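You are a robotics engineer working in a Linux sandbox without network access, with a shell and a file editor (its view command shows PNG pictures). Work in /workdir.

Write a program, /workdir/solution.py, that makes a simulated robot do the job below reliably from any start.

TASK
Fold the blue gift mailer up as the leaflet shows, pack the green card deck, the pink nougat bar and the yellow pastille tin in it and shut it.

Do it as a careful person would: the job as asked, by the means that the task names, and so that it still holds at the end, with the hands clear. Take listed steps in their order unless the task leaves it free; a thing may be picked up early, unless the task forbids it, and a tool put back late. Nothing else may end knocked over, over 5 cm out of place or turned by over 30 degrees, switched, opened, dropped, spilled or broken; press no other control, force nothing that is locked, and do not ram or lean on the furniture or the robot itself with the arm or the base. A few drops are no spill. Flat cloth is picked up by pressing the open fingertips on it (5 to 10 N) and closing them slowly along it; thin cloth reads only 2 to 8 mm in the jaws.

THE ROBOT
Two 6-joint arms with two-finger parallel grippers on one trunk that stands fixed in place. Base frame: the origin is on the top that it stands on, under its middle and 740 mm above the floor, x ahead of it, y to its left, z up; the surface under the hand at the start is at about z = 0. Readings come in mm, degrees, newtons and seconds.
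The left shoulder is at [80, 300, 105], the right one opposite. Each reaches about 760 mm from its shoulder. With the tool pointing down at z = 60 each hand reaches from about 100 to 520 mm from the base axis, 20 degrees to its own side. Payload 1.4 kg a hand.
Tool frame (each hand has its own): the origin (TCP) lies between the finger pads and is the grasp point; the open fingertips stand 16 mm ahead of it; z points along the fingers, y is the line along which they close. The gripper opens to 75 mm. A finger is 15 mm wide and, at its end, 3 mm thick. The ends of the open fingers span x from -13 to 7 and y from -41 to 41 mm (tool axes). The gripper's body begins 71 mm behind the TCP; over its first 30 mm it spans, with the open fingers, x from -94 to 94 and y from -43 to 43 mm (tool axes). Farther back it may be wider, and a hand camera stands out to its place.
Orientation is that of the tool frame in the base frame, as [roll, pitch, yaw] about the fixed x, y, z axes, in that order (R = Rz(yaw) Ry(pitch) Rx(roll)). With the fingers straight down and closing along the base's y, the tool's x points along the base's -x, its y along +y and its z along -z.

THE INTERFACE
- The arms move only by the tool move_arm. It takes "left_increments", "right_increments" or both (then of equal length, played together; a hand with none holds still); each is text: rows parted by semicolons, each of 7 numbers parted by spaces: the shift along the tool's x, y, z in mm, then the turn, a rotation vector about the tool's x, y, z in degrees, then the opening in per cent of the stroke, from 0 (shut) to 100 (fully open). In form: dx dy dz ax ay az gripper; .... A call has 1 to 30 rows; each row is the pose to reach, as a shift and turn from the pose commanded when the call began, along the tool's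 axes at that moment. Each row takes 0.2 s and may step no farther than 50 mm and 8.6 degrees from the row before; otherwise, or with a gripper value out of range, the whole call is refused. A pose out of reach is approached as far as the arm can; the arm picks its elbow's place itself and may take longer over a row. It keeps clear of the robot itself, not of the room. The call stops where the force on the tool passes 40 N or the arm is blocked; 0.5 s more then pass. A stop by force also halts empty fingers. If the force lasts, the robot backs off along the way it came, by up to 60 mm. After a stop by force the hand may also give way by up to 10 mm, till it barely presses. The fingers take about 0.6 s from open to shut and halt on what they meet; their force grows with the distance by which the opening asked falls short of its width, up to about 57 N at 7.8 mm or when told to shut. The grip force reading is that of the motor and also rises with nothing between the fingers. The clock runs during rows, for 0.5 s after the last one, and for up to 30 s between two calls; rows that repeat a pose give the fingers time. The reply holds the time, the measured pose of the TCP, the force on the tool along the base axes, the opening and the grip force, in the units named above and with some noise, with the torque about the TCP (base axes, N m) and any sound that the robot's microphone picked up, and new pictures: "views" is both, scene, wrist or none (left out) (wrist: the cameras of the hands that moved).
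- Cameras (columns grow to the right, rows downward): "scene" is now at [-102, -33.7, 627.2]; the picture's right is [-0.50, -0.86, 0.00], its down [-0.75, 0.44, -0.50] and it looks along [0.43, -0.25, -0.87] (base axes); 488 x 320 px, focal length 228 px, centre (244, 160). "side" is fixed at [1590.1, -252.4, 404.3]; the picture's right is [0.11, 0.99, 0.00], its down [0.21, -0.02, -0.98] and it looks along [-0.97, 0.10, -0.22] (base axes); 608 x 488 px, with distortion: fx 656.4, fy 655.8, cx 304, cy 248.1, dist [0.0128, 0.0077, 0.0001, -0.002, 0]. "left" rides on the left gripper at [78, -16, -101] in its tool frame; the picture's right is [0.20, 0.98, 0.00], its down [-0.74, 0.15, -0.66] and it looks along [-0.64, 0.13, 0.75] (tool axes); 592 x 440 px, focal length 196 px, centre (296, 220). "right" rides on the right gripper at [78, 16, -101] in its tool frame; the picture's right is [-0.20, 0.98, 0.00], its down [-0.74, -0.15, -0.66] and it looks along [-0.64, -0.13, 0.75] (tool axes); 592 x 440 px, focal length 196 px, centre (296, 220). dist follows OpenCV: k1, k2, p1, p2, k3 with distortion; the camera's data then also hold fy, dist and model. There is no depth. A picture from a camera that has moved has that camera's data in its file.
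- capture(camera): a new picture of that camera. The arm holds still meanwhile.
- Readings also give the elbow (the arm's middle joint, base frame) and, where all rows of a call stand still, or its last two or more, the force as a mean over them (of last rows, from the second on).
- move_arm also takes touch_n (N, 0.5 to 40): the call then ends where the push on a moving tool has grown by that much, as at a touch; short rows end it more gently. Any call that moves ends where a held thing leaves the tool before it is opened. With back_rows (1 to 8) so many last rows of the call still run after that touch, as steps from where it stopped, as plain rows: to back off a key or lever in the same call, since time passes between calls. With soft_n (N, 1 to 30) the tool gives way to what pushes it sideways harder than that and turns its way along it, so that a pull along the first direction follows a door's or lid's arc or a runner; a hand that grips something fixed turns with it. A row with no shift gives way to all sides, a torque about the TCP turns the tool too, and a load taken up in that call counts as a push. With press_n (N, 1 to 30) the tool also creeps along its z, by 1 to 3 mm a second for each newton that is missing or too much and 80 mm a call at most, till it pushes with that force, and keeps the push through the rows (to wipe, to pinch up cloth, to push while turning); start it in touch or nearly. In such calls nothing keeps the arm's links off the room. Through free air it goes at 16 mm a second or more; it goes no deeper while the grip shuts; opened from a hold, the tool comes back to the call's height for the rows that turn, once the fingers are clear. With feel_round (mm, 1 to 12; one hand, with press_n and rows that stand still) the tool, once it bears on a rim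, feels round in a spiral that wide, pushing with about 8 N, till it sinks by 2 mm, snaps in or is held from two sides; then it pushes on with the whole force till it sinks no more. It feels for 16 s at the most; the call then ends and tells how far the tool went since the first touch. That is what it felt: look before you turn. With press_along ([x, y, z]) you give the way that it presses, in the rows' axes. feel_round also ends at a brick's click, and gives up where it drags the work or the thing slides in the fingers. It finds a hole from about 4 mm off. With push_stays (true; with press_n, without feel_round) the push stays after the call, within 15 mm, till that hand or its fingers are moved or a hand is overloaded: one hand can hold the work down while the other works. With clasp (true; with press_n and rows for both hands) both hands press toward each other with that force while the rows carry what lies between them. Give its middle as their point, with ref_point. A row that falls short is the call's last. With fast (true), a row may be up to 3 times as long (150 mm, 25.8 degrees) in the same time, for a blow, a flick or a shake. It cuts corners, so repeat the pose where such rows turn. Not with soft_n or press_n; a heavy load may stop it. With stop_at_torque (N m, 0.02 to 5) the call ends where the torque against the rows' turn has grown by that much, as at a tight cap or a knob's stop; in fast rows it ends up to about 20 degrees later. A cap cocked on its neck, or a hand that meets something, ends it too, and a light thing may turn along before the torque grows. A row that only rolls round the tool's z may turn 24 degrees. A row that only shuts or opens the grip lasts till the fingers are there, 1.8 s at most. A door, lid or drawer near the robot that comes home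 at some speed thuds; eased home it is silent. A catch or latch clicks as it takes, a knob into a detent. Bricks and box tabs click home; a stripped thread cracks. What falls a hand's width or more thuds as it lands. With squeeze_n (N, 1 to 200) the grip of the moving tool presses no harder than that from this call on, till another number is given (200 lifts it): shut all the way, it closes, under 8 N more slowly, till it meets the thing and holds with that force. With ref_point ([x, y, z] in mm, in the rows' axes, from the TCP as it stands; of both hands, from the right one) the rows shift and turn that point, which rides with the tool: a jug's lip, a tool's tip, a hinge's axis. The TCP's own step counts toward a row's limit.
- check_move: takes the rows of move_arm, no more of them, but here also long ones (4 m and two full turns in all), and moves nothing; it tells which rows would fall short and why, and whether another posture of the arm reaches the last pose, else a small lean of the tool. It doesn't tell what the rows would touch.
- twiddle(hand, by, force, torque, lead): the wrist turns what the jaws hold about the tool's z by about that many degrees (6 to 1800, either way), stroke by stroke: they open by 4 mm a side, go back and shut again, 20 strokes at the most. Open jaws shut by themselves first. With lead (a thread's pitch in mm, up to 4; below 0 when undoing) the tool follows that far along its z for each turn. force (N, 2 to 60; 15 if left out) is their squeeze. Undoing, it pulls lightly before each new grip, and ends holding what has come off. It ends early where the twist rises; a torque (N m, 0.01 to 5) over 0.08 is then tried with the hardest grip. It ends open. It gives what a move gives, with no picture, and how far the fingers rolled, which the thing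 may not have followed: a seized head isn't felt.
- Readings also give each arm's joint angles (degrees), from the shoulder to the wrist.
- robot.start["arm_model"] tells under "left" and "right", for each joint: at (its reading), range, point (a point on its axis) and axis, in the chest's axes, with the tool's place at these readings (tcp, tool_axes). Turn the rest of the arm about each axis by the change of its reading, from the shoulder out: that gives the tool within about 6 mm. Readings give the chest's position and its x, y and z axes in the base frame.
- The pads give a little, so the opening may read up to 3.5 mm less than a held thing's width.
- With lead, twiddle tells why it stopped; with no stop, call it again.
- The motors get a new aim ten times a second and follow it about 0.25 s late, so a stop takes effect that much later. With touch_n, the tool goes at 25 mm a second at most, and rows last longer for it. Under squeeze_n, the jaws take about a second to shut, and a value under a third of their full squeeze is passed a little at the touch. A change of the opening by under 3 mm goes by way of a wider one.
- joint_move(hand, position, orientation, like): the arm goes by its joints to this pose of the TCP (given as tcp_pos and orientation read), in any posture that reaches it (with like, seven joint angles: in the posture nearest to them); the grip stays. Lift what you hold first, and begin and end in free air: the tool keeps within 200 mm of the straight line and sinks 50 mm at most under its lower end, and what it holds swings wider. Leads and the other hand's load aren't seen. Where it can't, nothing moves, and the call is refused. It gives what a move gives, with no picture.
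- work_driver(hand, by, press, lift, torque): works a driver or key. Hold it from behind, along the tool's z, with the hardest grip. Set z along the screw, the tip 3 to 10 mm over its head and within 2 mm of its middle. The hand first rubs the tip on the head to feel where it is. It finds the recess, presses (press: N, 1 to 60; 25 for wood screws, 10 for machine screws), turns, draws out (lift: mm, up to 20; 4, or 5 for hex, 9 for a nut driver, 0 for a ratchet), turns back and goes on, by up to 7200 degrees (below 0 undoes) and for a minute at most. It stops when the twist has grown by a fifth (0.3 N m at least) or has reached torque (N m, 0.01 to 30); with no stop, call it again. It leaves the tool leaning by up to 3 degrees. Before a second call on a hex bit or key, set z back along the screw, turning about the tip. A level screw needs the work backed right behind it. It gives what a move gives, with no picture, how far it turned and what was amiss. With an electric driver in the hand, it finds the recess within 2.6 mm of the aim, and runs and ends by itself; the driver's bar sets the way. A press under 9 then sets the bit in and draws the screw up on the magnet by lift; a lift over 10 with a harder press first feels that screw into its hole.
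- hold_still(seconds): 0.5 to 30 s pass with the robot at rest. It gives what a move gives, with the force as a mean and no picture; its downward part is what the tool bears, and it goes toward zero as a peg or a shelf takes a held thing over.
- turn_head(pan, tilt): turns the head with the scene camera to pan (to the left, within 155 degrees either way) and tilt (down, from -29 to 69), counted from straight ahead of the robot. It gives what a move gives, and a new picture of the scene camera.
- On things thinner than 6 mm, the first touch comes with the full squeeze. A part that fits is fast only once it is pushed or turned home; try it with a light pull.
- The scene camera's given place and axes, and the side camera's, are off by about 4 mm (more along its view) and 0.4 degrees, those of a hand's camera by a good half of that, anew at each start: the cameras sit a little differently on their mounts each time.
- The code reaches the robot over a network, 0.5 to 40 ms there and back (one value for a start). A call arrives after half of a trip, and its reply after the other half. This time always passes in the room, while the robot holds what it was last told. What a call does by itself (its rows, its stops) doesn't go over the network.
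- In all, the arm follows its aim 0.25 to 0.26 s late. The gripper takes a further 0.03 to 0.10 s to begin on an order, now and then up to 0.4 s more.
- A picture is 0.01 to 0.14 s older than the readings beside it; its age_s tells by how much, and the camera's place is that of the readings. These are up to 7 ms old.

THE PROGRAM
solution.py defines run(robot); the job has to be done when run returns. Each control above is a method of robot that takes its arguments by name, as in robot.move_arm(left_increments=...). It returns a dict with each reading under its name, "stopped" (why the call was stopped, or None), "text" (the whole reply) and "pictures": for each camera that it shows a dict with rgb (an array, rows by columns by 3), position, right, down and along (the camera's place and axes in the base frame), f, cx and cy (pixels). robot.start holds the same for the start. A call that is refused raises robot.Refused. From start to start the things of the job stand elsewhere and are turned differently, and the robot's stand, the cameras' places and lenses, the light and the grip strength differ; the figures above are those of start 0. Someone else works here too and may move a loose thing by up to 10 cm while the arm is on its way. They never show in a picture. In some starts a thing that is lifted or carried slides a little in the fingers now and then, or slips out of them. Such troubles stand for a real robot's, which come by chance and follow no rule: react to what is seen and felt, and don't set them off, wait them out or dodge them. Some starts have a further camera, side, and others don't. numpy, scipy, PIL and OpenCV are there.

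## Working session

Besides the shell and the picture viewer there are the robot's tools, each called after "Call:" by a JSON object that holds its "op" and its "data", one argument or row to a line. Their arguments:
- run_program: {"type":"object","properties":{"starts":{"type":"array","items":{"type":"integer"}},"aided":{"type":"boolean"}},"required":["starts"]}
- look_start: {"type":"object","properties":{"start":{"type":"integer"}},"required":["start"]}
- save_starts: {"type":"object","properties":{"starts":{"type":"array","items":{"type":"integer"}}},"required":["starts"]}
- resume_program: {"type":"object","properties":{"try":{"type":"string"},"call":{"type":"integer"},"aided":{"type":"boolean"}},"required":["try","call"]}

Start 0 reads:
clock: 0.0
left_tcp_pos: [398.2, 298.2, 132.6]
left_orientation: [-179.9, 0.0, -179.8]
left_contact_force: [0.0, 0.4, -0.3]
left_wrist_torque: [-0.02, -0.02, 0.01]
left_opening: 75.0
left_grip_force: 0.0
left_joint angles: [0.2, 25.0, 0.0, 72.3, 82.7, 89.9, 0.4]
left_elbow: [192.0, 299.9, 343.9]
right_tcp_pos: [399.4, -298.4, 116.5]
right_orientation: [179.8, 0.4, -179.8]
right_contact_force: [0.1, 1.3, 0.3]
right_wrist_torque: [0.02, 0.03, 0.01]
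right_opening: 75.0
right_grip_force: 0.0
right_joint angles: [0.2, 24.6, 0.0, 76.4, 78.6, 89.8, 0.0]
right_elbow: [190.1, -300.1, 345.0]
chest position: [0.1, -0.1, 105.1]
chest axes: [[1.0, 0.0, 0.0], [0.0, 1.0, 0.0], [0.0, 0.0, 1.0]]
head pan, tilt: [-30.2, 60.2]
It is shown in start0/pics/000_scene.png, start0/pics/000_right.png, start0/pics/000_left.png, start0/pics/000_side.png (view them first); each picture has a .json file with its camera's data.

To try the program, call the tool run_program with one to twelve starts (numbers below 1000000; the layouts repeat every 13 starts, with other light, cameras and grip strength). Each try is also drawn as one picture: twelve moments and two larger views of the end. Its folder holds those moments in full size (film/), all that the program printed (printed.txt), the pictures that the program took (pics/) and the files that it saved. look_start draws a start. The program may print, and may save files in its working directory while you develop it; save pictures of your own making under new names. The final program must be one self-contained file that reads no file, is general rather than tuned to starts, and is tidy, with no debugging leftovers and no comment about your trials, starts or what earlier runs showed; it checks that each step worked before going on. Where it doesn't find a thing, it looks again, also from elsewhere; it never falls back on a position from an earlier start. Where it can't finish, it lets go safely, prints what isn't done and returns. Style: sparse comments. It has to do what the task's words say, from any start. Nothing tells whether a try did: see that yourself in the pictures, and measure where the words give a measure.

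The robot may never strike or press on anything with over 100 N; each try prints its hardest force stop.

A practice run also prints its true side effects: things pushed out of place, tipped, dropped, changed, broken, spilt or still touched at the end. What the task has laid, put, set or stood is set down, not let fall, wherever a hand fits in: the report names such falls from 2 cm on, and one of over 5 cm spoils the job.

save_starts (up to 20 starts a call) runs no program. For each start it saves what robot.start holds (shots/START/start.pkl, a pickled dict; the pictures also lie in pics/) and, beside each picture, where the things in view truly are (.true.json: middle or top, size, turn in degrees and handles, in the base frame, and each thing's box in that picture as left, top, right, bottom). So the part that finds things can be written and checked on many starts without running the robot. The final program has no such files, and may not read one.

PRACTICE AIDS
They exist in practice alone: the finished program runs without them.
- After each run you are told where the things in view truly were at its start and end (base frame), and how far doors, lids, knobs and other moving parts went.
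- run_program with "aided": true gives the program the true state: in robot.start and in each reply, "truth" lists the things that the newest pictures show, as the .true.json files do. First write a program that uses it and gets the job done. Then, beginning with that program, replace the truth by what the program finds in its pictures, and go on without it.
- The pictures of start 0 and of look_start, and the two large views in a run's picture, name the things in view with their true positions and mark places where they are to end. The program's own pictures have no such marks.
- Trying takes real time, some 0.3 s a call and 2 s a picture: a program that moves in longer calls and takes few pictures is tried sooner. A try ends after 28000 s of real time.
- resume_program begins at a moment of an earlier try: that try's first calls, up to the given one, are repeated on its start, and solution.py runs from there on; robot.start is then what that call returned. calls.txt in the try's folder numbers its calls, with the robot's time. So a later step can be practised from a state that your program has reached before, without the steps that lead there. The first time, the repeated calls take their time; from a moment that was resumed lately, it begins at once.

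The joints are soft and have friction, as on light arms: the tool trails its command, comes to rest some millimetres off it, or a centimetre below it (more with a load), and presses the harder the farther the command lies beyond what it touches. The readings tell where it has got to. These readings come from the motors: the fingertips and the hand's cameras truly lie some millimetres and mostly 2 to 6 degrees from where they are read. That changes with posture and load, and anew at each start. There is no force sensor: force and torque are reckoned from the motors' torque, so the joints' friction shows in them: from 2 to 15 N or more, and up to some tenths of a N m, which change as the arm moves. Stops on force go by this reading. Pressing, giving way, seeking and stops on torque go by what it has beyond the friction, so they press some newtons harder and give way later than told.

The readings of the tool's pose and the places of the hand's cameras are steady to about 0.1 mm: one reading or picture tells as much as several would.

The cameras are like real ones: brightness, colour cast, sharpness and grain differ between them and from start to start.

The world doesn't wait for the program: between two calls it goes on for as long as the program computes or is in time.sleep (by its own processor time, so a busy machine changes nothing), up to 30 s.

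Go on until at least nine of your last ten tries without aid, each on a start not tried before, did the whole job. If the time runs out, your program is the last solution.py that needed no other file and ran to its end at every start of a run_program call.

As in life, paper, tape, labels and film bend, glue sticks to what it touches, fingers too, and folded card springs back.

```bash
cd /workdir && ls -laR . | head -50 && cat start0/pics/*.json && nproc && free -g && python3 -V
```

```text
.:
total 16
drwxr-xr-x  4 agent agent 4096 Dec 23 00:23 .
drwxr-xr-x 22 root  root  4096 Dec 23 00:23 ..
drwxr-xr-x  2 agent agent 4096 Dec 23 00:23 pics
drwxr-xr-x  3 agent agent 4096 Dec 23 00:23 start0

./pics:
total 8
drwxr-xr-x 2 agent agent 4096 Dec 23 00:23 .
drwxr-xr-x 4 agent agent 4096 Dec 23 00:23 ..

./start0:
total 12
drwxr-xr-x 3 agent agent 4096 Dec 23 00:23 .
drwxr-xr-x 4 agent agent 4096 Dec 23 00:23 ..
drwxr-xr-x 2 agent agent 4096 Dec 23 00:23 pics

./start0/pics:
total 1628
drwxr-xr-x 2 agent agent   4096 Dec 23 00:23 .
drwxr-xr-x 3 agent agent   4096 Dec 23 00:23 ..
-rw-r--r-- 1 agent agent    196 Jan  1  1970 000_left.json
-rw-r--r-- 1 agent agent 468330 Jan  1  1970 000_left.png
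-rw-r--r-- 1 agent agent    197 Jan  1  1970 000_right.json
-rw-r--r-- 1 agent agent 371458 Jan  1  1970 000_right.png
-rw-r--r-- 1 agent agent    195 Jan  1  1970 000_scene.json
-rw-r--r-- 1 agent agent 304355 Jan  1  1970 000_scene.png
-rw-r--r-- 1 agent agent    272 Jan  1  1970 000_side.json
-rw-r--r-- 1 agent agent 490137 Jan  1  1970 000_side.png
{"position": [321.2, 281.2, 231.8], "right": [-0.2053, 0.9787, -0.0015], "down": [0.7371, 0.1555, 0.6576], "along": [0.6439, 0.1338, -0.7534], "f": 195.9, "cx": 296.0, "cy": 220.0, "age_s": 0.048}{"position": [320.5, -282.2, 215.9], "right": [0.2007, 0.9796, 0.0061], "down": [0.7338, -0.1544, 0.6616], "along": [0.6491, -0.1283, -0.7498], "f": 195.9, "cx": 296.0, "cy": 220.0, "age_s": 0.048}{"position": [-102.0, -33.7, 627.2], "right": [-0.5027, -0.8645, 0.0], "down": [-0.75, 0.4361, -0.4972], "along": [0.4298, -0.2499, -0.8676], "f": 227.5, "cx": 244.0, "cy": 160.0, "age_s": 0.045}{"position": [1590.1, -252.4, 404.3], "right": [0.1051, 0.9945, 0.0], "down": [0.2149, -0.0227, -0.9764], "along": [-0.971, 0.1026, -0.2161], "f": 656.4, "cx": 304.0, "cy": 248.1, "fy": 655.8, "dist": [0.0128, 0.0077, 0.0001, -0.002, 0], "model": "radial", "age_s": 0.069}2
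               total        used        free      shared  buff/cache   available
Mem:               3           0           3           0           0           3
Swap:              0           0           0
Python 3.13.15
```

View /workdir/start0/pics/000_scene.png

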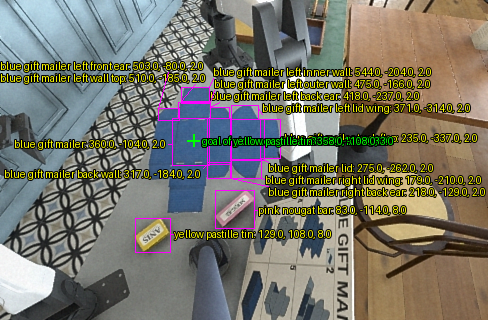

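View /workdir/start0/pics/000_right.png

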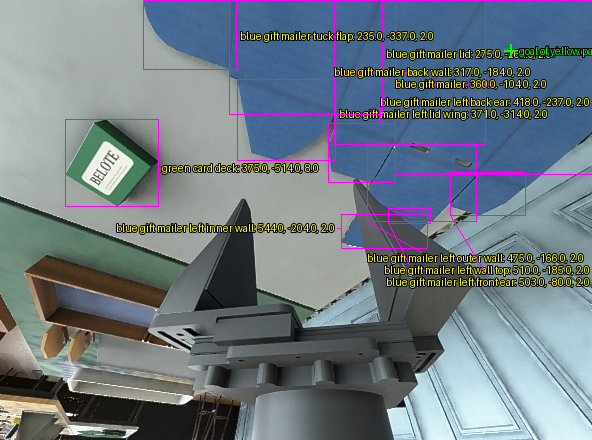

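View /workdir/start0/pics/000_left.png

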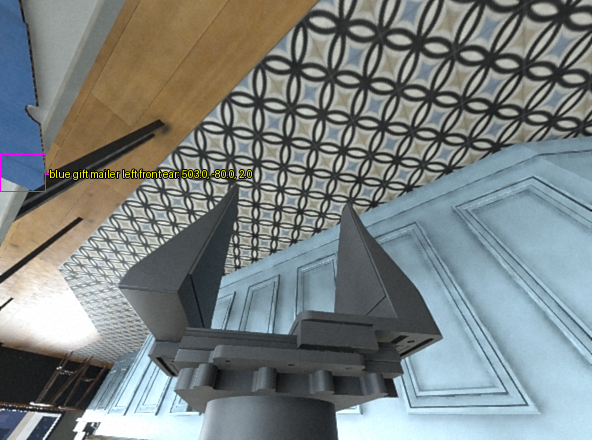

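View /workdir/start0/pics/000_side.png

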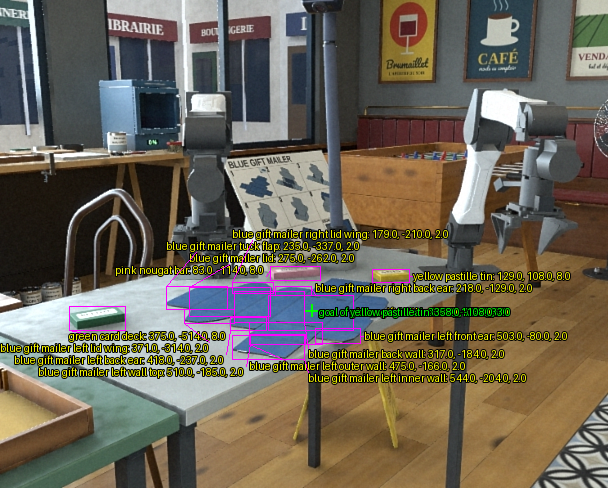

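Call:
{"op": "save_starts", "data": {
  "starts": [0,1,2,3,4,5,6,7,8,9,10,11,12]
}}

```text
shots/0: start.pkl, pics/000_scene.true.json, pics/000_right.true.json, pics/000_left.true.json, pics/000_side.true.json
shots/1: start.pkl, pics/000_scene.true.json, pics/000_right.true.json, pics/000_left.true.json, pics/000_side.true.json
shots/2: start.pkl, pics/000_scene.true.json, pics/000_right.true.json, pics/000_left.true.json, pics/000_side.true.json
shots/3: start.pkl, pics/000_scene.true.json, pics/000_right.true.json, pics/000_left.true.json, pics/000_side.true.json
shots/4: start.pkl, pics/000_scene.true.json, pics/000_right.true.json, pics/000_left.true.json, pics/000_side.true.json
shots/5: start.pkl, pics/000_scene.true.json, pics/000_right.true.json, pics/000_left.true.json, pics/000_side.true.json
shots/6: start.pkl, pics/000_scene.true.json, pics/000_right.true.json, pics/000_left.true.json, pics/000_side.true.json
shots/7: start.pkl, pics/000_scene.true.json, pics/000_right.true.json, pics/000_left.true.json, pics/000_side.true.json
shots/8: start.pkl, pics/000_scene.true.json, pics/000_right.true.json, pics/000_left.true.json, pics/000_side.true.json
shots/9: start.pkl, pics/000_scene.true.json, pics/000_right.true.json, pics/000_left.true.json, pics/000_side.true.json
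shots/10: start.pkl, pics/000_scene.true.json, pics/000_right.true.json, pics/000_left.true.json, pics/000_side.true.json
shots/11: start.pkl, pics/000_scene.true.json, pics/000_right.true.json, pics/000_left.true.json, pics/000_side.true.json
shots/12: start.pkl, pics/000_scene.true.json, pics/000_right.true.json, pics/000_left.true.json, pics/000_side.true.json
```

```bash
cd /workdir && ls -R shots/0 && cat shots/0/pics/000_scene.true.json && python3 -c "
import pickle
d=pickle.load(open('shots/0/start.pkl','rb'))
for k,v in d.items():
    if k!='pictures': print(k, repr(v))
for k,v in d['pictures'].items():
    print(k,{a:(b if a!='rgb' else b.shape) for a,b in v.items()})
"; pip list 2>/dev/null
```

```text
shots/0:
pics
start.pkl

shots/0/pics:
000_left.json
000_left.png
000_left.true.json
000_right.json
000_right.png
000_right.true.json
000_scene.json
000_scene.png
000_scene.true.json
000_side.json
000_side.png
000_side.true.json
{"time_s": 0.0, "things": [{"name": "blue gift mailer", "centre": [360.0, -104.0, 2.0], "size": [186.0, 108.0, 3.0], "yaw": 152.0, "tilt": 0, "foot_top_z": [0.0, 3.0], "box": [172, 118, 209, 165]}, {"name": "green card deck", "centre": [375.0, -514.0, 8.0], "size": [88.0, 57.0, 16.0], "yaw": 117.0, "tilt": 0, "foot_top_z": [0.0, 16.0]}, {"name": "blue gift mailer inside", "top": [358.0, -108.0, 3.0], "size": [142.0, 81.0], "yaw": 152.0}, {"name": "pink nougat bar", "centre": [83.0, -114.0, 8.0], "size": [115.0, 36.0, 16.0], "yaw": 102.0, "tilt": 0, "foot_top_z": [0.0, 16.0], "box": [215, 190, 254, 228]}, {"name": "yellow pastille tin", "centre": [129.0, 108.0, 8.0], "size": [75.0, 50.0, 16.0], "yaw": 101.0, "tilt": 0, "foot_top_z": [0.0, 16.0], "box": [135, 218, 170, 252]}, {"name": "blue gift mailer left lid wing", "centre": [371.0, -314.0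, 2.0], "handles": [[392.0, -336.0, 2.0]], "moves": "turns", "axis": [-0.47, -0.88, 0.0], "pivot": [348.0, -300.0, 2.0], "now": 0.0, "shut_open": [90.0, 0.0], "box": [231, 105, 258, 119]}, {"name": "blue gift mailer left back ear", "centre": [418.0, -237.0, 2.0], "handles": [[436.0, -242.0, 2.0]], "moves": "turns", "axis": [-0.47, -0.88, 0.0], "pivot": [396.0, -227.0, 2.0], "now": 0.0, "shut_open": [90.0, 0.0], "box": [210, 107, 229, 118]}, {"name": "blue gift mailer lid", "centre": [275.0, -262.0, 2.0], "moves": "turns", "axis": [-0.88, 0.47, 0.0], "pivot": [300.0, -216.0, 2.0], "now": -0.0, "shut_open": [90.0, 0.0], "box": [230, 119, 264, 160]}, {"name": "blue gift mailer back wall", "centre": [317.0, -184.0, 2.0], "moves": "turns", "axis": [-0.88, 0.47, 0.0], "pivot": [335.0, -152.0, 2.0], "now": -0.0, "shut_open": [90.0, 0.0], "box": [207, 118, 231, 164]}, {"name": "blue gift mailer left outer wall", "centre": [475.0, -166.0, 2.0], "moves": "turns", "axis": [-0.47, -0.88, 0.0], "pivot": [442.0, -149.0, 2.0], "now": -0.0, "shut_open": [90.0, 0.0], "box": [178, 102, 210, 118]}, {"name": "blue gift mailer left wall top", "centre": [510.0, -185.0, 2.0], "moves": "turns", "axis": [-0.47, -0.88, 0.0], "pivot": [507.0, -183.0, 2.0], "now": 0.0, "shut_open": [90.0, 0.0], "box": [181, 101, 209, 103]}, {"name": "blue gift mailer tuck flap", "centre": [235.0, -337.0, 2.0], "handles": [[223.0, -360.0, 2.0]], "moves": "turns", "axis": [-0.88, 0.47, 0.0], "pivot": [250.0, -308.0, 2.0], "now": -0.0, "shut_open": [90.0, 0.0], "box": [260, 119, 280, 158]}, {"name": "blue gift mailer left inner wall", "centre": [544.0, -204.0, 2.0], "handles": [[569.0, -217.0, 2.0]], "moves": "turns", "axis": [-0.47, -0.88, 0.0], "pivot": [513.0, -187.0, 2.0], "now": 0.0, "shut_open": [90.0, 0.0], "box":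 [181, 87, 209, 102]}, {"name": "blue gift mailer right lid wing", "centre": [179.0, -210.0, 2.0], "handles": [[149.0, -205.0, 2.0]], "moves": "turns", "axis": [0.47, 0.88, 0.0], "pivot": [204.0, -222.0, 2.0], "now": 0.0, "shut_open": [90.0, 0.0], "box": [231, 159, 261, 178]}, {"name": "blue gift mailer left front ear", "centre": [503.0, -80.0, 2.0], "handles": [[517.0, -92.0, 2.0]], "moves": "turns", "axis": [-0.47, -0.88, 0.0], "pivot": [483.0, -67.0, 2.0], "now": -0.0, "shut_open": [90.0, 0.0], "box": [158, 108, 179, 120]}, {"name": "blue gift mailer right back ear", "centre": [218.0, -129.0, 2.0], "handles": [[204.0, -117.0, 2.0]], "moves": "turns", "axis": [0.47, 0.88, 0.0], "pivot": [238.0, -142.0, 2.0], "now": 0.0, "shut_open": [90.0, 0.0], "box": [207, 162, 230, 178]}]}stopped None
text 'clock: 0.0\nleft_tcp_pos: [398.2, 298.2, 132.6]\nleft_orientation: [-179.9, 0.0, -179.8]\nleft_contact_force: [0.0, 0.4, -0.3]\nleft_wrist_torque: [-0.02, -0.02, 0.01]\nleft_opening: 75.0\nleft_grip_force: 0.0\nleft_joint angles: [0.2, 25.0, 0.0, 72.3, 82.7, 89.9, 0.4]\nleft_elbow: [192.0, 299.9, 343.9]\nright_tcp_pos: [399.4, -298.4, 116.5]\nright_orientation: [179.8, 0.4, -179.8]\nright_contact_force: [0.1, 1.3, 0.3]\nright_wrist_torque: [0.02, 0.03, 0.01]\nright_opening: 75.0\nright_grip_force: 0.0\nright_joint angles: [0.2, 24.6, 0.0, 76.4, 78.6, 89.8, 0.0]\nright_elbow: [190.1, -300.1, 345.0]\nchest position: [0.1, -0.1, 105.1]\nchest axes: [[1.0, 0.0, 0.0], [0.0, 1.0, 0.0], [0.0, 0.0, 1.0]]\nhead pan, tilt: [-30.2, 60.2]'
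clock 0.0
left_tcp_pos [398.2, 298.2, 132.6]
left_orientation [-179.9, 0.0, -179.8]
left_contact_force [0.0, 0.4, -0.3]
left_wrist_torque [-0.02, -0.02, 0.01]
left_opening 75.0
left_grip_force 0.0
left_joint angles [0.2, 25.0, 0.0, 72.3, 82.7, 89.9, 0.4]
left_elbow [192.0, 299.9, 343.9]
right_tcp_pos [399.4, -298.4, 116.5]
right_orientation [179.8, 0.4, -179.8]
right_contact_force [0.1, 1.3, 0.3]
right_wrist_torque [0.02, 0.03, 0.01]
right_opening 75.0
right_grip_force 0.0
right_joint angles [0.2, 24.6, 0.0, 76.4, 78.6, 89.8, 0.0]
right_elbow [190.1, -300.1, 345.0]
chest position [0.1, -0.1, 105.1]
chest axes [[1.0, 0.0, 0.0], [0.0, 1.0, 0.0], [0.0, 0.0, 1.0]]
head pan, tilt [-30.2, 60.2]
arm_model {'left': {'at': [0.19, 25.0, 0.0, 72.27, 82.74, 89.87, 0.38], 'range': [[-148.0, 173.0], [-88.0, 118.0], [0.0, 0.0], [2.0, 175.0], [-88.0, 88.0], [2.0, 178.0], [-118.0, 118.0]], 'point': [[60.0, 300.0, -40.9], [80.0, 299.9, 0.0], [80.0, 299.9, 0.0], [191.6, 299.5, 239.3], [442.2, 298.7, 267.8], [481.7, 298.6, 193.8], [442.2, 298.6, 158.5]], 'axis': [[0.0, 0.0, -1.0], [0.0034, 1.0, 0.0], [0.0, 0.0, 0.0], [0.0034, 1.0, 0.0], [0.0034, 1.0, 0.0], [1.0, -0.0034, 0.0], [0.0, 0.0023, 1.0]], 'slides': [False, False, False, False, False, False, False], 'tcp': [398.2, 298.2, 27.5], 'tool_axes': [[-1.0, -0.0032, 0.0001], [-0.0032, 1.0, -0.0023], [0.0, -0.0023, -1.0]]}, 'right': {'at': [0.19, 24.61, 0.0, 76.43, 78.6, 89.82, 0.01], 'range': [[-148.0, 173.0], [-88.0, 118.0], [0.0, 0.0], [2.0, 175.0], [-88.0, 88.0], [2.0, 178.0], [-118.0, 118.0]], 'point': [[60.0, -300.0, -40.9], [80.0, -299.9, 0.0], [80.0, -299.9, 0.0], [190.0, -299.5, 240.0], [441.9, -298.7, 252.0], [481.9, -298.6, 178.3], [442.6, -298.6, 142.7]], 'axis': [[0.0, 0.0, 1.0], [-0.0034, 1.0, 0.0], [0.0, 0.0, 0.0], [-0.0034, 1.0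, 0.0], [-0.0034, 1.0, 0.0], [-1.0, -0.0034, -0.0062], [0.0062, 0.0031, -1.0]], 'slides': [False, False, False, False, False, False, False], 'tcp': [399.4, -298.3, 11.5], 'tool_axes': [[-1.0, -0.0032, -0.0062], [-0.0032, 1.0, 0.0031], [0.0062, 0.0031, -1.0]]}}
scene {'position': array([-102. ,  -33.7,  627.2]), 'right': array([-0.5027, -0.8645,  0.    ]), 'down': array([-0.75  ,  0.4361, -0.4972]), 'along': array([ 0.4298, -0.2499, -0.8676]), 'f': 227.5, 'cx': 244.0, 'cy': 160.0, 'age_s': 0.045, 'rgb': (320, 488, 3)}
right {'position': array([ 320.5, -282.2,  215.9]), 'right': array([0.2007, 0.9796, 0.0061]), 'down': array([ 0.7338, -0.1544,  0.6616]), 'along': array([ 0.6491, -0.1283, -0.7498]), 'f': 195.9, 'cx': 296.0, 'cy': 220.0, 'age_s': 0.048, 'rgb': (440, 592, 3)}
left {'position': array([321.2, 281.2, 231.8]), 'right': array([-0.2053,  0.9787, -0.0015]), 'down': array([0.7371, 0.1555, 0.6576]), 'along': array([ 0.6439,  0.1338, -0.7534]), 'f': 195.9, 'cx': 296.0, 'cy': 220.0, 'age_s': 0.048, 'rgb': (440, 592, 3)}
side {'position': array([1590.1, -252.4,  404.3]), 'right': array([0.1051, 0.9945, 0.    ]), 'down': array([ 0.2149, -0.0227, -0.9764]), 'along': array([-0.971 ,  0.1026, -0.2161]), 'f': 656.4, 'cx': 304.0, 'cy': 248.1, 'fy': 655.8, 'dist': array([ 0.0128,  0.0077,  0.0001, -0.002 ,  0.    ]), 'model': 'radial', 'age_s': 0.069, 'rgb': (488, 608, 3)}
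```

```bash
cd /workdir && mkdir -p tmp && cat > tmp/m1.py <<'E'
import pickle, json, numpy as np, cv2, glob
ims=[];sides=[]
for s in range(13):
    d=pickle.load(open(f'shots/{s}/start.pkl','rb'))
    im=d['pictures']['scene']['rgb'].copy()
    cv2.putText(im,str(s),(5,20),0,0.7,(255,0,0),2)
    ims.append(im)
    if 'side' in d['pictures']: sides.append(cv2.resize(d['pictures']['side']['rgb'],(608,488)))
    th={}
    for f in glob.glob(f'shots/{s}/pics/*.true.json'):
        for t in json.load(open(f))['things']: th[t['name']]=t
    print('==',s,d['head pan, tilt'],d['left_tcp_pos'],d['right_tcp_pos'],d['chest position'],d['pictures']['scene']['position'],d['pictures']['scene']['f'],im.shape,d['pictures']['left']['f'],d['pictures']['left']['rgb'].shape)
    for n in ['blue gift mailer','blue gift mailer inside','green card deck','pink nougat bar','yellow pastille tin']:
        if n in th: t=th[n]; print('  ',n,t.get('centre',t.get('top')),t['size'],t['yaw'])
    print([n for n in th if 'mailer' not in n])
while len(ims)%3: ims.append(ims[0]*0)
M=np.vstack([np.hstack(ims[i:i+3]) for i in range(0,len(ims),3)])
cv2.imwrite('tmp/m.png',M[:,:,::-1])
while len(sides)%3: sides.append(sides[0]*0)
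M=np.vstack([np.hstack(sides[i:i+3]) for i in range(0,len(sides),3)])
cv2.imwrite('tmp/ms.png',M[:,:,::-1])
E
python3 tmp/m1.py; python3 -c "
import pkgutil; print([m.name for m in pkgutil.iter_modules() if 'site-packages' in str(m.module_finder)])"; which gcc g++ cc clang
```

```text
== 0 [-30.2, 60.2] [398.2, 298.2, 132.6] [399.4, -298.4, 116.5] [0.1, -0.1, 105.1] [-102.   -33.7  627.2] 227.5 (320, 488, 3) 195.9 (440, 592, 3)
   blue gift mailer [360.0, -104.0, 2.0] [186.0, 108.0, 3.0] 152.0
   blue gift mailer inside [358.0, -108.0, 3.0] [142.0, 81.0] 152.0
   green card deck [375.0, -514.0, 8.0] [88.0, 57.0, 16.0] 117.0
   pink nougat bar [83.0, -114.0, 8.0] [115.0, 36.0, 16.0] 102.0
   yellow pastille tin [129.0, 108.0, 8.0] [75.0, 50.0, 16.0] 101.0
['green card deck', 'pink nougat bar', 'yellow pastille tin']
== 1 [16.8, 64.0] [397.4, 298.1, 132.1] [307.7, -298.0, 130.5] [-0.0, -0.0, 105.1] [-100.2   18.1  623. ] 241.0 (320, 488, 3) 195.9 (440, 592, 3)
   blue gift mailer [204.0, 161.0, 2.0] [186.0, 108.0, 3.0] -116.0
   blue gift mailer inside [207.0, 160.0, 3.0] [142.0, 81.0] -116.0
   green card deck [165.0, 418.0, 8.0] [88.0, 57.0, 16.0] -43.0
   pink nougat bar [259.0, -103.0, 8.0] [115.0, 36.0, 16.0] 157.0
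   yellow pastille tin [199.0, -248.0, 8.0] [75.0, 50.0, 16.0] -22.0
['green card deck', 'pink nougat bar', 'yellow pastille tin']
== 2 [-1.9, 65.2] [397.1, 297.7, 130.9] [307.5, -298.0, 130.5] [0.1, -0.1, 104.9] [-99.   -2.  621.7] 194.5 (320, 488, 3) 195.9 (440, 592, 3)
   blue gift mailer [138.0, 109.0, 2.0] [186.0, 108.0, 3.0] -103.0
   blue gift mailer inside [142.0, 108.0, 3.0] [142.0, 81.0] -103.0
   green card deck [327.0, 320.0, 8.0] [88.0, 57.0, 16.0] 88.0
   pink nougat bar [215.0, -153.0, 8.0] [115.0, 36.0, 16.0] -93.0
   yellow pastille tin [241.0, -318.0, 8.0] [75.0, 50.0, 16.0] -44.0
['green card deck', 'pink nougat bar', 'yellow pastille tin']
== 3 [-4.8, 62.7] [398.8, 298.1, 120.5] [306.5, -298.0, 130.5] [0.1, -0.1, 105.1] [-96.2  -5.4 624.4] 188.9 (320, 488, 3) 195.9 (440, 592, 3)
   blue gift mailer [184.0, 52.0, 2.0] [186.0, 108.0, 3.0] -112.0
   blue gift mailer inside [188.0, 50.0, 3.0] [142.0, 81.0] -112.0
   green card deck [422.0, 190.0, 8.0] [88.0, 57.0, 16.0] 55.0
   pink nougat bar [229.0, -412.0, 8.0] [115.0, 36.0, 16.0] 85.0
   yellow pastille tin [254.0, -214.0, 8.0] [75.0, 50.0, 16.0] 125.0
['green card deck', 'pink nougat bar', 'yellow pastille tin']
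== 4 [18.2, 64.4] [398.8, 298.0, 130.6] [292.5, -376.5, 130.4] [0.0, -0.1, 105.0] [-101.    19.4  622.6] 212.8 (320, 488, 3) 195.9 (440, 592, 3)
   blue gift mailer [137.0, 129.0, 2.0] [186.0, 108.0, 3.0] -70.0
   blue gift mailer inside [141.0, 131.0, 3.0] [142.0, 81.0] -70.0
   green card deck [243.0, 428.0, 8.0] [88.0, 57.0, 16.0] -38.0
   pink nougat bar [67.0, -133.0, 8.0] [115.0, 36.0, 16.0] -150.0
   yellow pastille tin [231.0, -175.0, 8.0] [75.0, 50.0, 16.0] -99.0
['green card deck', 'pink nougat bar', 'yellow pastille tin']
== 5 [-16.4, 56.1] [397.3, 297.9, 121.9] [399.1, -298.2, 123.2] [0.1, 0.0, 105.1] [-91.3 -20.3 632.2] 214.8 (320, 488, 3) 195.9 (440, 592, 3)
   blue gift mailer [385.0, -266.0, 2.0] [186.0, 108.0, 3.0] 123.0
   blue gift mailer inside [382.0, -268.0, 3.0] [142.0, 81.0] 123.0
   green card deck [439.0, -570.0, 8.0] [88.0, 57.0, 16.0] -36.0
   pink nougat bar [117.0, -105.0, 8.0] [115.0, 36.0, 16.0] -119.0
   yellow pastille tin [157.0, 43.0, 8.0] [75.0, 50.0, 16.0] 11.0
['green card deck', 'pink nougat bar', 'yellow pastille tin']
== 6 [-9.3, 64.3] [398.0, 297.9, 134.5] [306.8, -298.2, 130.8] [0.2, -0.2, 105.2] [-98.8 -10.1 622.6] 215.6 (320, 488, 3) 195.9 (440, 592, 3)
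   blue gift mailer [138.0, 33.0, 2.0] [186.0, 108.0, 3.0] -98.0
   blue gift mailer inside [142.0, 32.0, 3.0] [142.0, 81.0] -98.0
   green card deck [321.0, 248.0, 8.0] [88.0, 57.0, 16.0] 161.0
   pink nougat bar [253.0, -231.0, 8.0] [115.0, 36.0, 16.0] -38.0
   yellow pastille tin [183.0, -369.0, 8.0] [75.0, 50.0, 16.0] -122.0
['green card deck', 'pink nougat bar', 'yellow pastille tin']
== 7 [-17.5, 60.7] [397.6, 297.9, 133.2] [398.3, -299.5, 133.8] [0.3, -0.0, 105.1] [-96.6 -20.  626.6] 219.6 (320, 488, 3) 195.9 (440, 592, 3)
   blue gift mailer [397.0, -223.0, 2.0] [186.0, 108.0, 3.0] 145.0
   blue gift mailer inside [395.0, -226.0, 3.0] [142.0, 81.0] 145.0
   green card deck [390.0, -536.0, 8.0] [88.0, 57.0, 16.0] 82.0
   pink nougat bar [107.0, -98.0, 8.0] [115.0, 36.0, 16.0] 75.0
   yellow pastille tin [108.0, 66.0, 8.0] [75.0, 50.0, 16.0] -43.0
['green card deck', 'pink nougat bar', 'yellow pastille tin']
== 8 [-28.5, 55.7] [397.5, 297.8, 134.2] [399.8, -299.0, 113.1] [-0.1, 0.1, 105.1] [-96.7 -34.4 632.7] 208.2 (320, 488, 3) 195.9 (440, 592, 3)
   blue gift mailer [405.0, -198.0, 2.0] [186.0, 108.0, 3.0] 119.0
   blue gift mailer inside [402.0, -200.0, 3.0] [142.0, 81.0] 119.0
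   green card deck [295.0, -547.0, 8.0] [88.0, 57.0, 16.0] -46.0
   pink nougat bar [98.0, -78.0, 8.0] [115.0, 36.0, 16.0] -85.0
   yellow pastille tin [191.0, 125.0, 8.0] [75.0, 50.0, 16.0] 93.0
['green card deck', 'pink nougat bar', 'yellow pastille tin']
== 9 [-7.8, 63.4] [398.5, 298.1, 131.0] [307.7, -298.1, 130.6] [-0.1, -0.1, 105.3] [-97.3  -8.6 623.6] 225.1 (320, 488, 3) 195.9 (440, 592, 3)
   blue gift mailer [160.0, 92.0, 2.0] [186.0, 108.0, 3.0] -107.0
   blue gift mailer inside [164.0, 90.0, 3.0] [142.0, 81.0] -107.0
   green card deck [360.0, 268.0, 8.0] [88.0, 57.0, 16.0] 113.0
   pink nougat bar [252.0, -257.0, 8.0] [115.0, 36.0, 16.0] -119.0
   yellow pastille tin [203.0, -416.0, 8.0] [75.0, 50.0, 16.0] -38.0
['green card deck', 'pink nougat bar', 'yellow pastille tin']
== 10 [3.7, 61.9] [398.4, 297.3, 131.1] [306.6, -298.2, 130.8] [-0.1, -0.1, 104.8] [-95.1   4.2 625.2] 208.4 (320, 488, 3) 195.9 (440, 592, 3)
   blue gift mailer [131.0, 122.0, 2.0] [186.0, 108.0, 3.0] -79.0
   blue gift mailer inside [135.0, 123.0, 3.0] [142.0, 81.0] -79.0
   green card deck [292.0, 404.0, 8.0] [88.0, 57.0, 16.0] -122.0
   pink nougat bar [246.0, -290.0, 8.0] [115.0, 36.0, 16.0] 50.0
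   yellow pastille tin [66.0, -162.0, 8.0] [75.0, 50.0, 16.0] -97.0
['green card deck', 'pink nougat bar', 'yellow pastille tin']
== 11 [12.0, 61.4] [398.9, 297.6, 130.9] [307.9, -298.0, 130.6] [-0.0, -0.1, 104.9] [-95.8  13.6 625.9] 231.3 (320, 488, 3) 195.9 (440, 592, 3)
   blue gift mailer [185.0, 198.0, 2.0] [186.0, 108.0, 3.0] -91.0
   blue gift mailer inside [189.0, 198.0, 3.0] [142.0, 81.0] -91.0
   green card deck [435.0, 529.0, 8.0] [88.0, 57.0, 16.0] 139.0
   pink nougat bar [271.0, -62.0, 8.0] [115.0, 36.0, 16.0] -112.0
   yellow pastille tin [122.0, -116.0, 8.0] [75.0, 50.0, 16.0] 124.0
['green card deck', 'pink nougat bar', 'yellow pastille tin']
== 12 [-11.0, 64.3] [398.9, 297.4, 122.5] [398.2, -298.8, 123.2] [0.1, -0.2, 105.1] [-99.1 -11.8 622.6] 226.5 (320, 488, 3) 195.9 (440, 592, 3)
   blue gift mailer [407.0, -212.0, 2.0] [186.0, 108.0, 3.0] 111.0
   blue gift mailer inside [403.0, -213.0, 3.0] [142.0, 81.0] 111.0
   green card deck [445.0, -538.0, 8.0] [88.0, 57.0, 16.0] -100.0
   pink nougat bar [96.0, -104.0, 8.0] [115.0, 36.0, 16.0] -167.0
   yellow pastille tin [235.0, 76.0, 8.0] [75.0, 50.0, 16.0] 101.0
['green card deck', 'pink nougat bar', 'yellow pastille tin']
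['OpenGL', 'PIL', 'absl', 'etils', 'fsspec', 'glfw', 'importlib_resources', 'mujoco', 'numpy', 'scipy', 'typing_extensions', 'zipp']which: no gcc in (/usr/local/sbin:/usr/local/bin:/usr/sbin:/usr/bin:/sbin:/bin)
which: no g++ in (/usr/local/sbin:/usr/local/bin:/usr/sbin:/usr/bin:/sbin:/bin)
which: no cc in (/usr/local/sbin:/usr/local/bin:/usr/sbin:/usr/bin:/sbin:/bin)
which: no clang in (/usr/local/sbin:/usr/local/bin:/usr/sbin:/usr/bin:/sbin:/bin)
```

View /workdir/tmp/m.png

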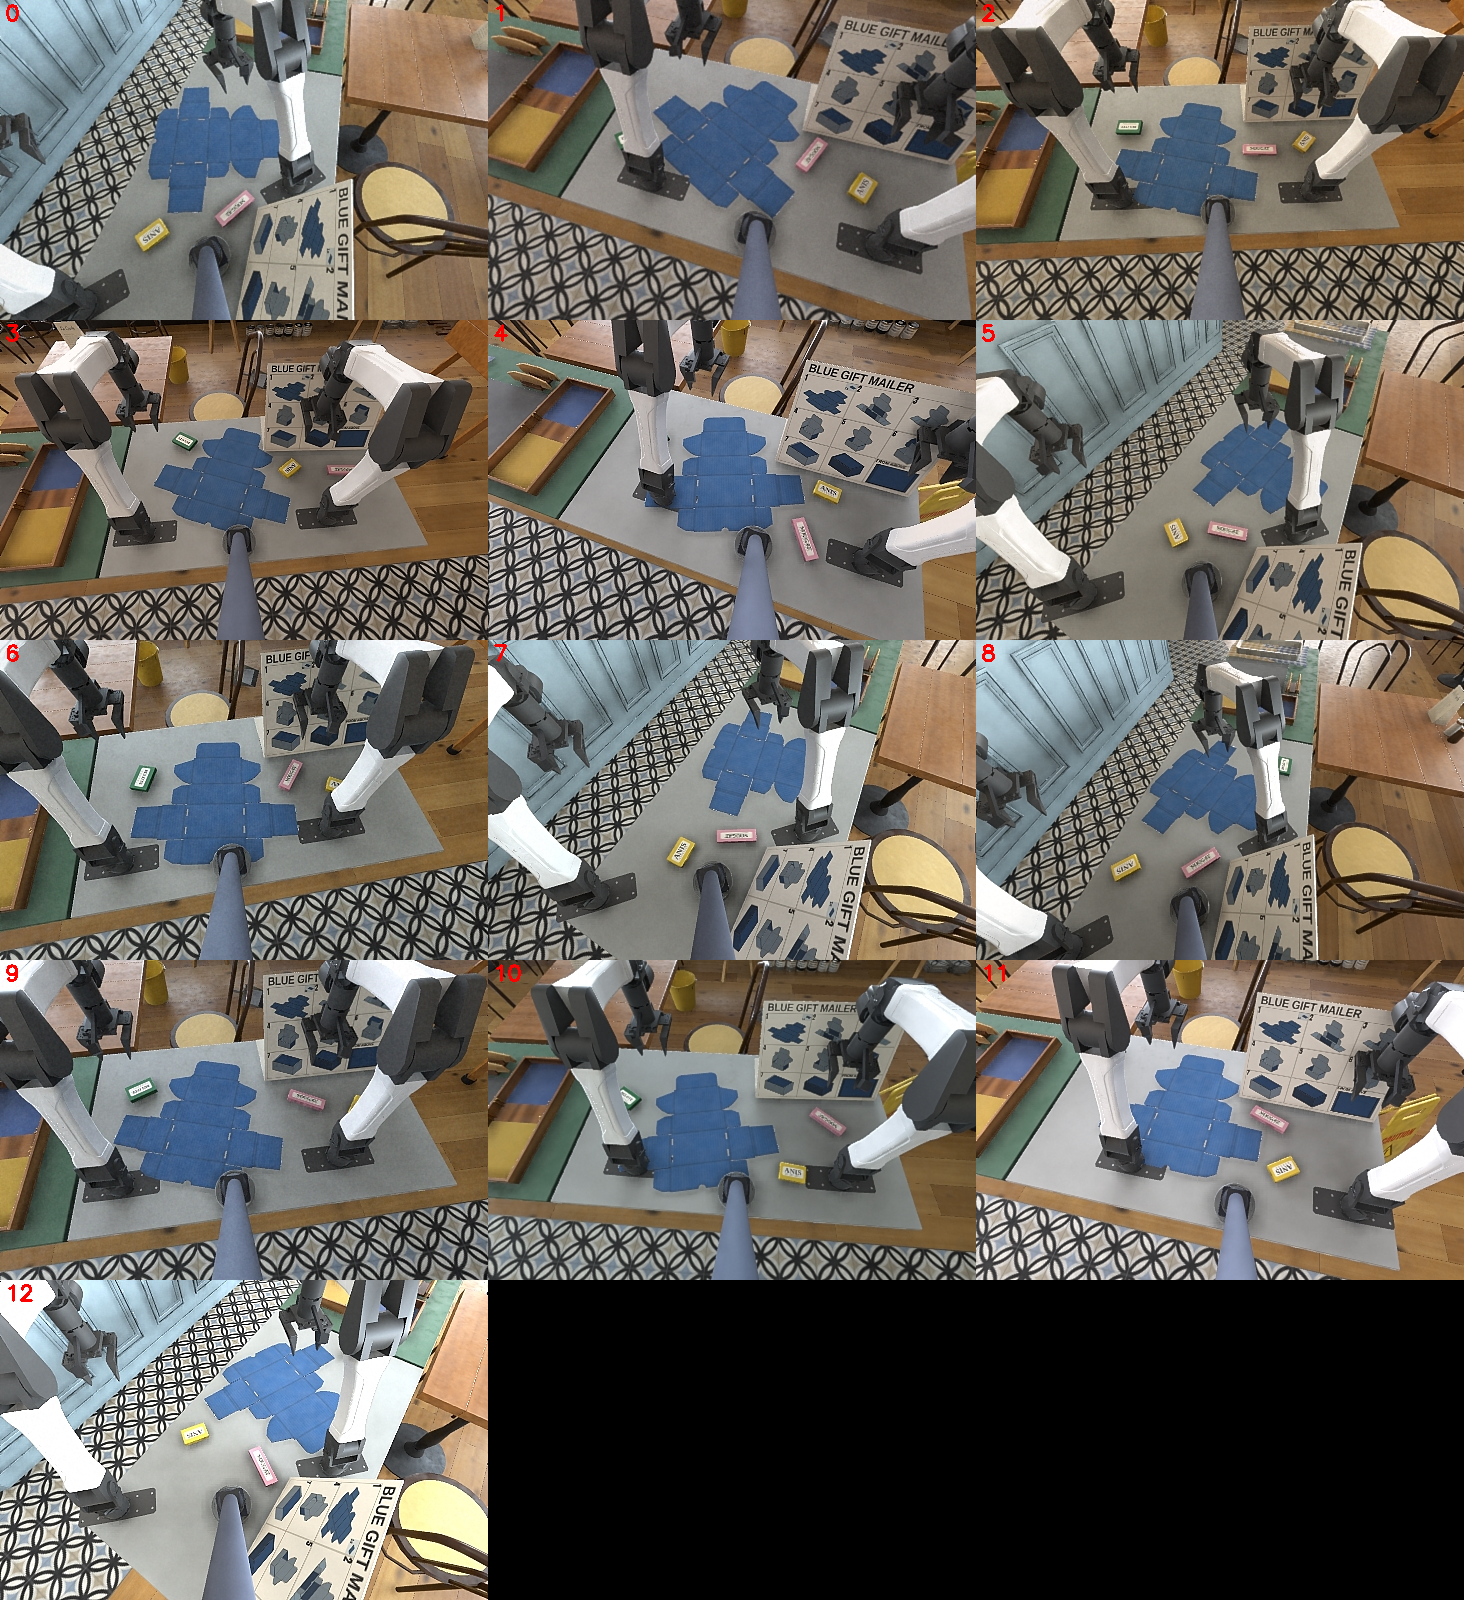

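View /workdir/tmp/ms.png

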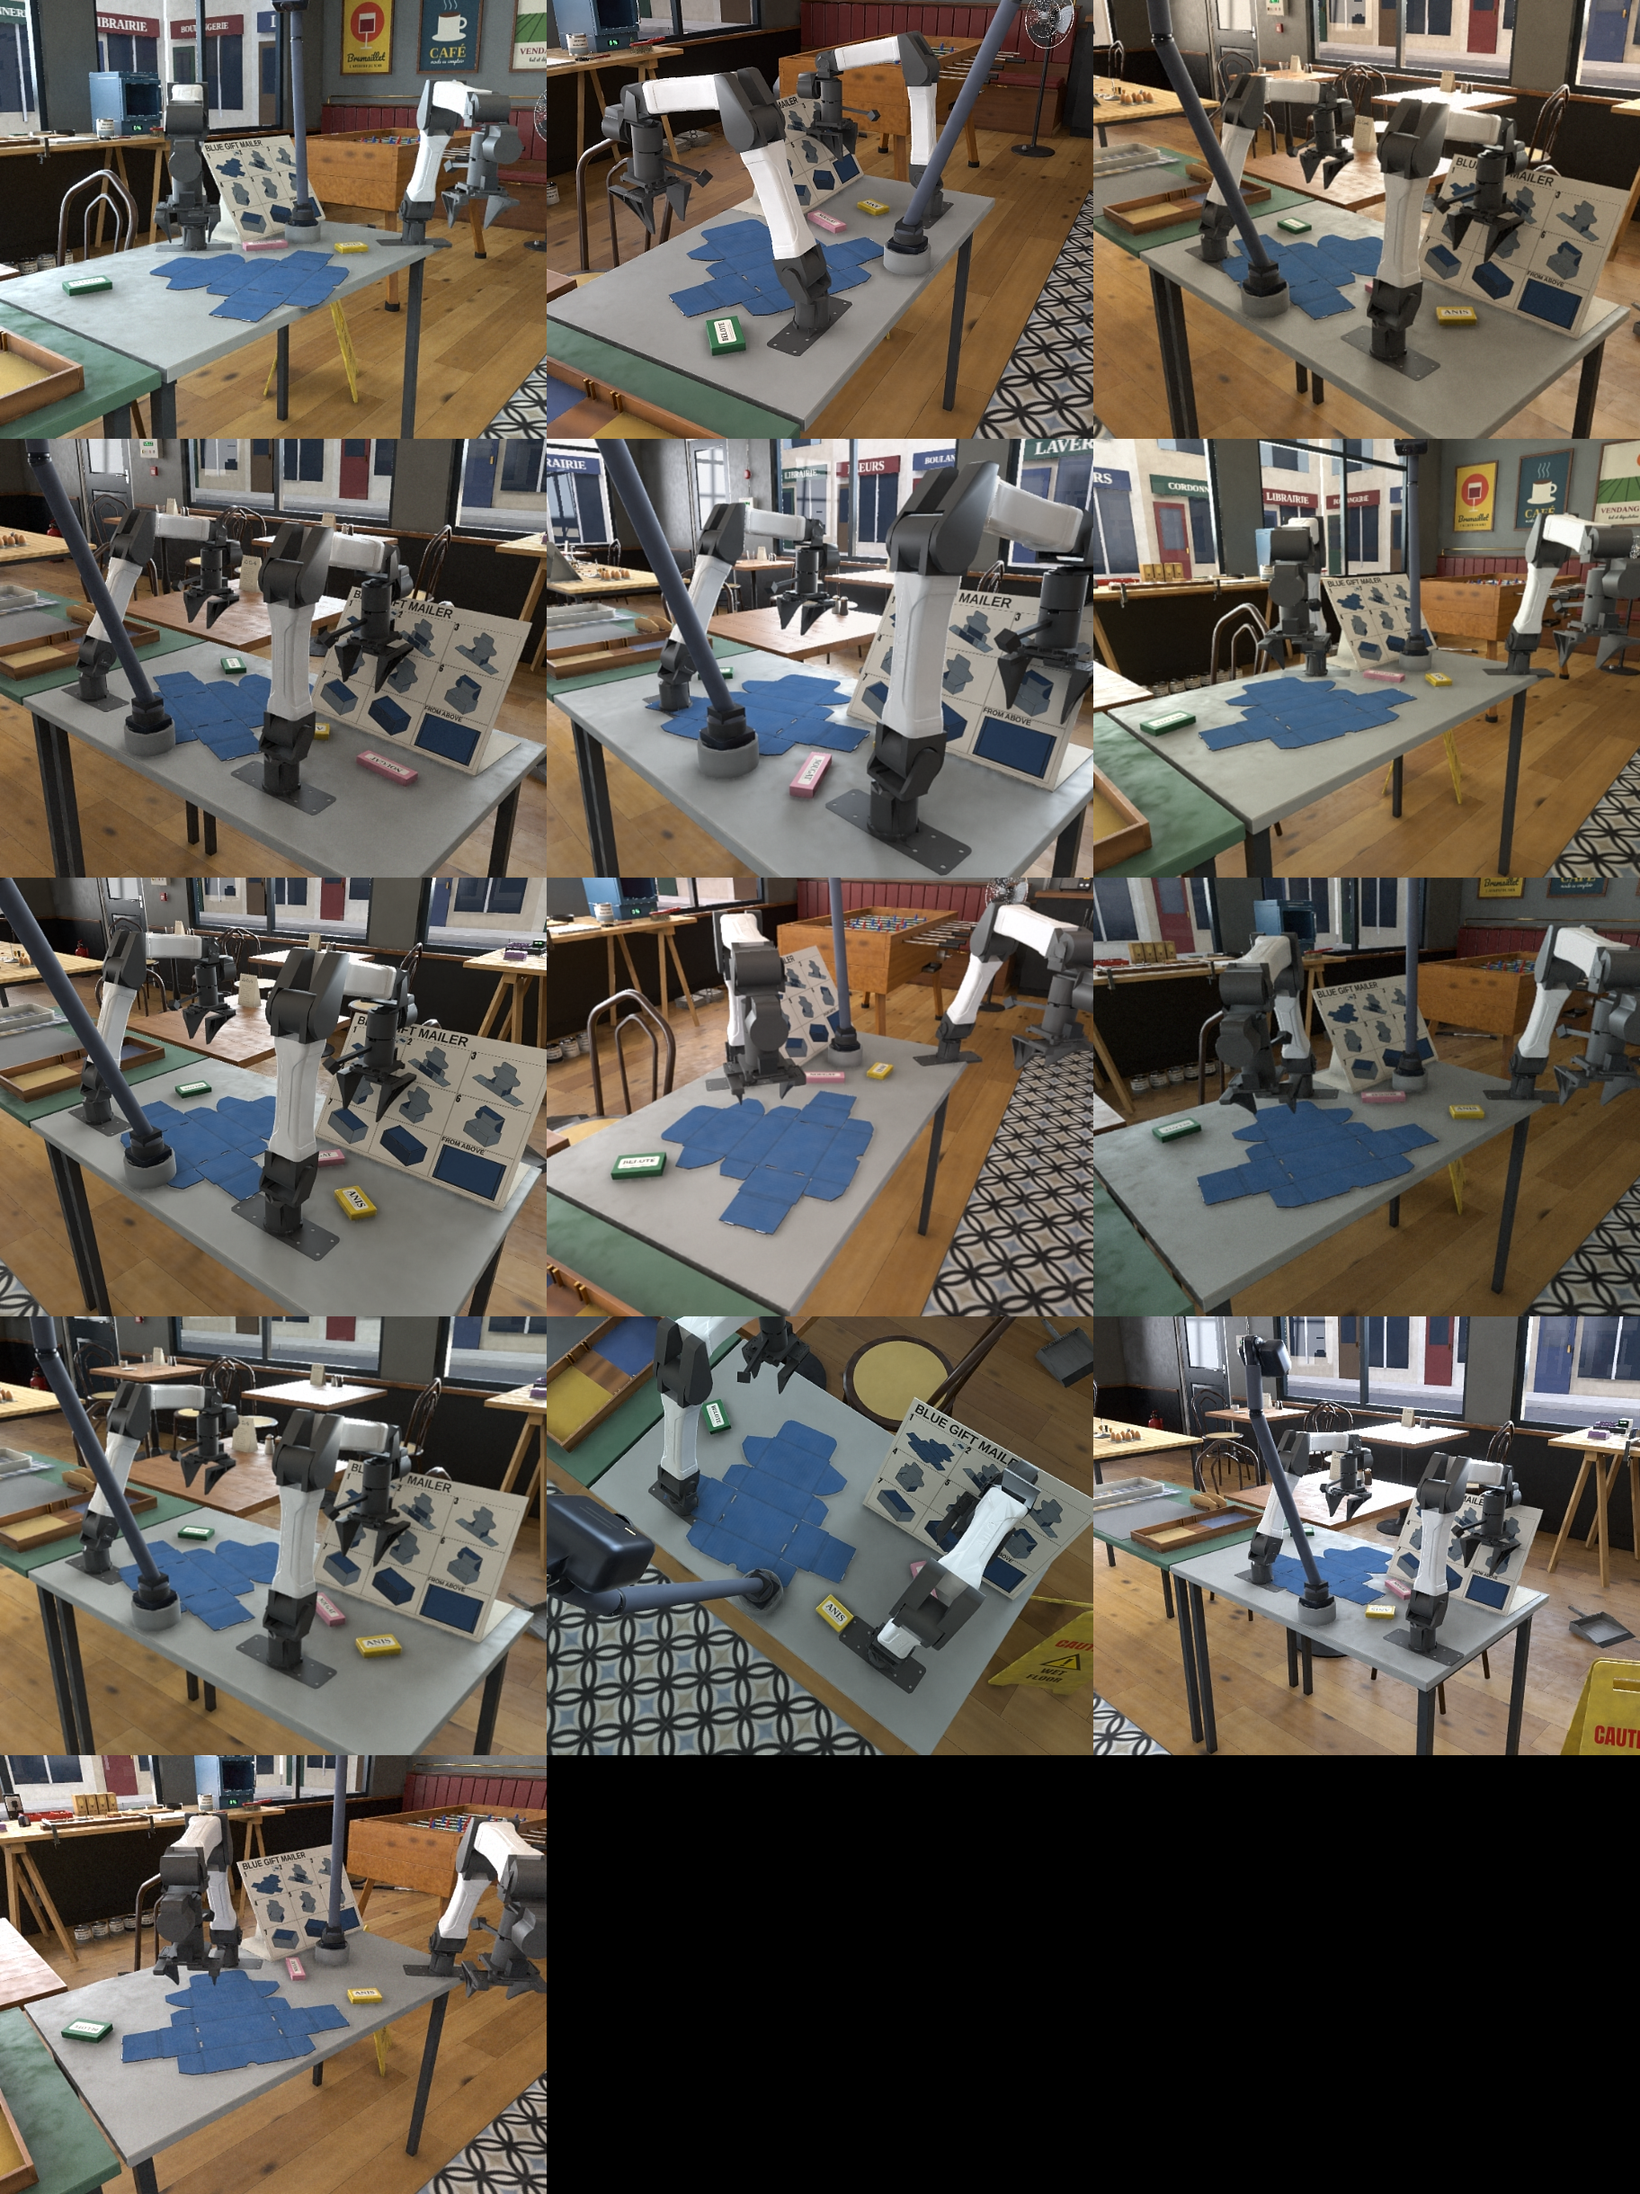

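```bash
cd /workdir && cat > tmp/m2.py <<'E'
import pickle, json, numpy as np, glob, collections
acc=collections.defaultdict(list)
for s in range(13):
    th={}
    for f in glob.glob(f'shots/{s}/pics/*.true.json'):
        for t in json.load(open(f))['things']: th[t['name']]=t
    b=th['blue gift mailer']; c=np.array(b['centre']); 
    v=np.array(th['blue gift mailer tuck flap']['centre'])-c if 'blue gift mailer tuck flap' in th else np.array(th['blue gift mailer lid']['centre'])-c
    a=np.arctan2(v[1],v[0])-np.pi/2
    R=np.array([[np.cos(a),-np.sin(a),0],[np.sin(a),np.cos(a),0],[0,0,1]])
    for n,t in th.items():
        if 'pivot' in t:
            acc[n].append(np.r_[(np.array(t['centre'])-c)@R,(np.array(t['pivot'])-c)@R,np.array(t['axis'])@R,(np.array(t['handles'][0])-c)@R if 'handles' in t else [0,0,0],t['shut_open']])
np.set_printoptions(precision=1,suppress=True,linewidth=200)
for n,v in sorted(acc.items()):
    print(n[17:].ljust(20),len(v),np.mean(v,0), np.std(v,0).max().round(2))
E
python3 tmp/m2.py; python3 -c "import mujoco,cv2,scipy,numpy; print(mujoco.__version__,cv2.__version__,scipy.__version__,numpy.__version__)"
```

```text
3.10.0 4.12.0 1.16.1 2.3.5Traceback (most recent call last):
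  File "/workdir/tmp/m2.py", line 8, in <module>
    v=np.array(th['blue gift mailer tuck flap']['centre'])-c if 'blue gift mailer tuck flap' in th else np.array(th['blue gift mailer lid']['centre'])-c
                                                                                                                 ~~^^^^^^^^^^^^^^^^^^^^^^^^
KeyError: 'blue gift mailer lid'
```

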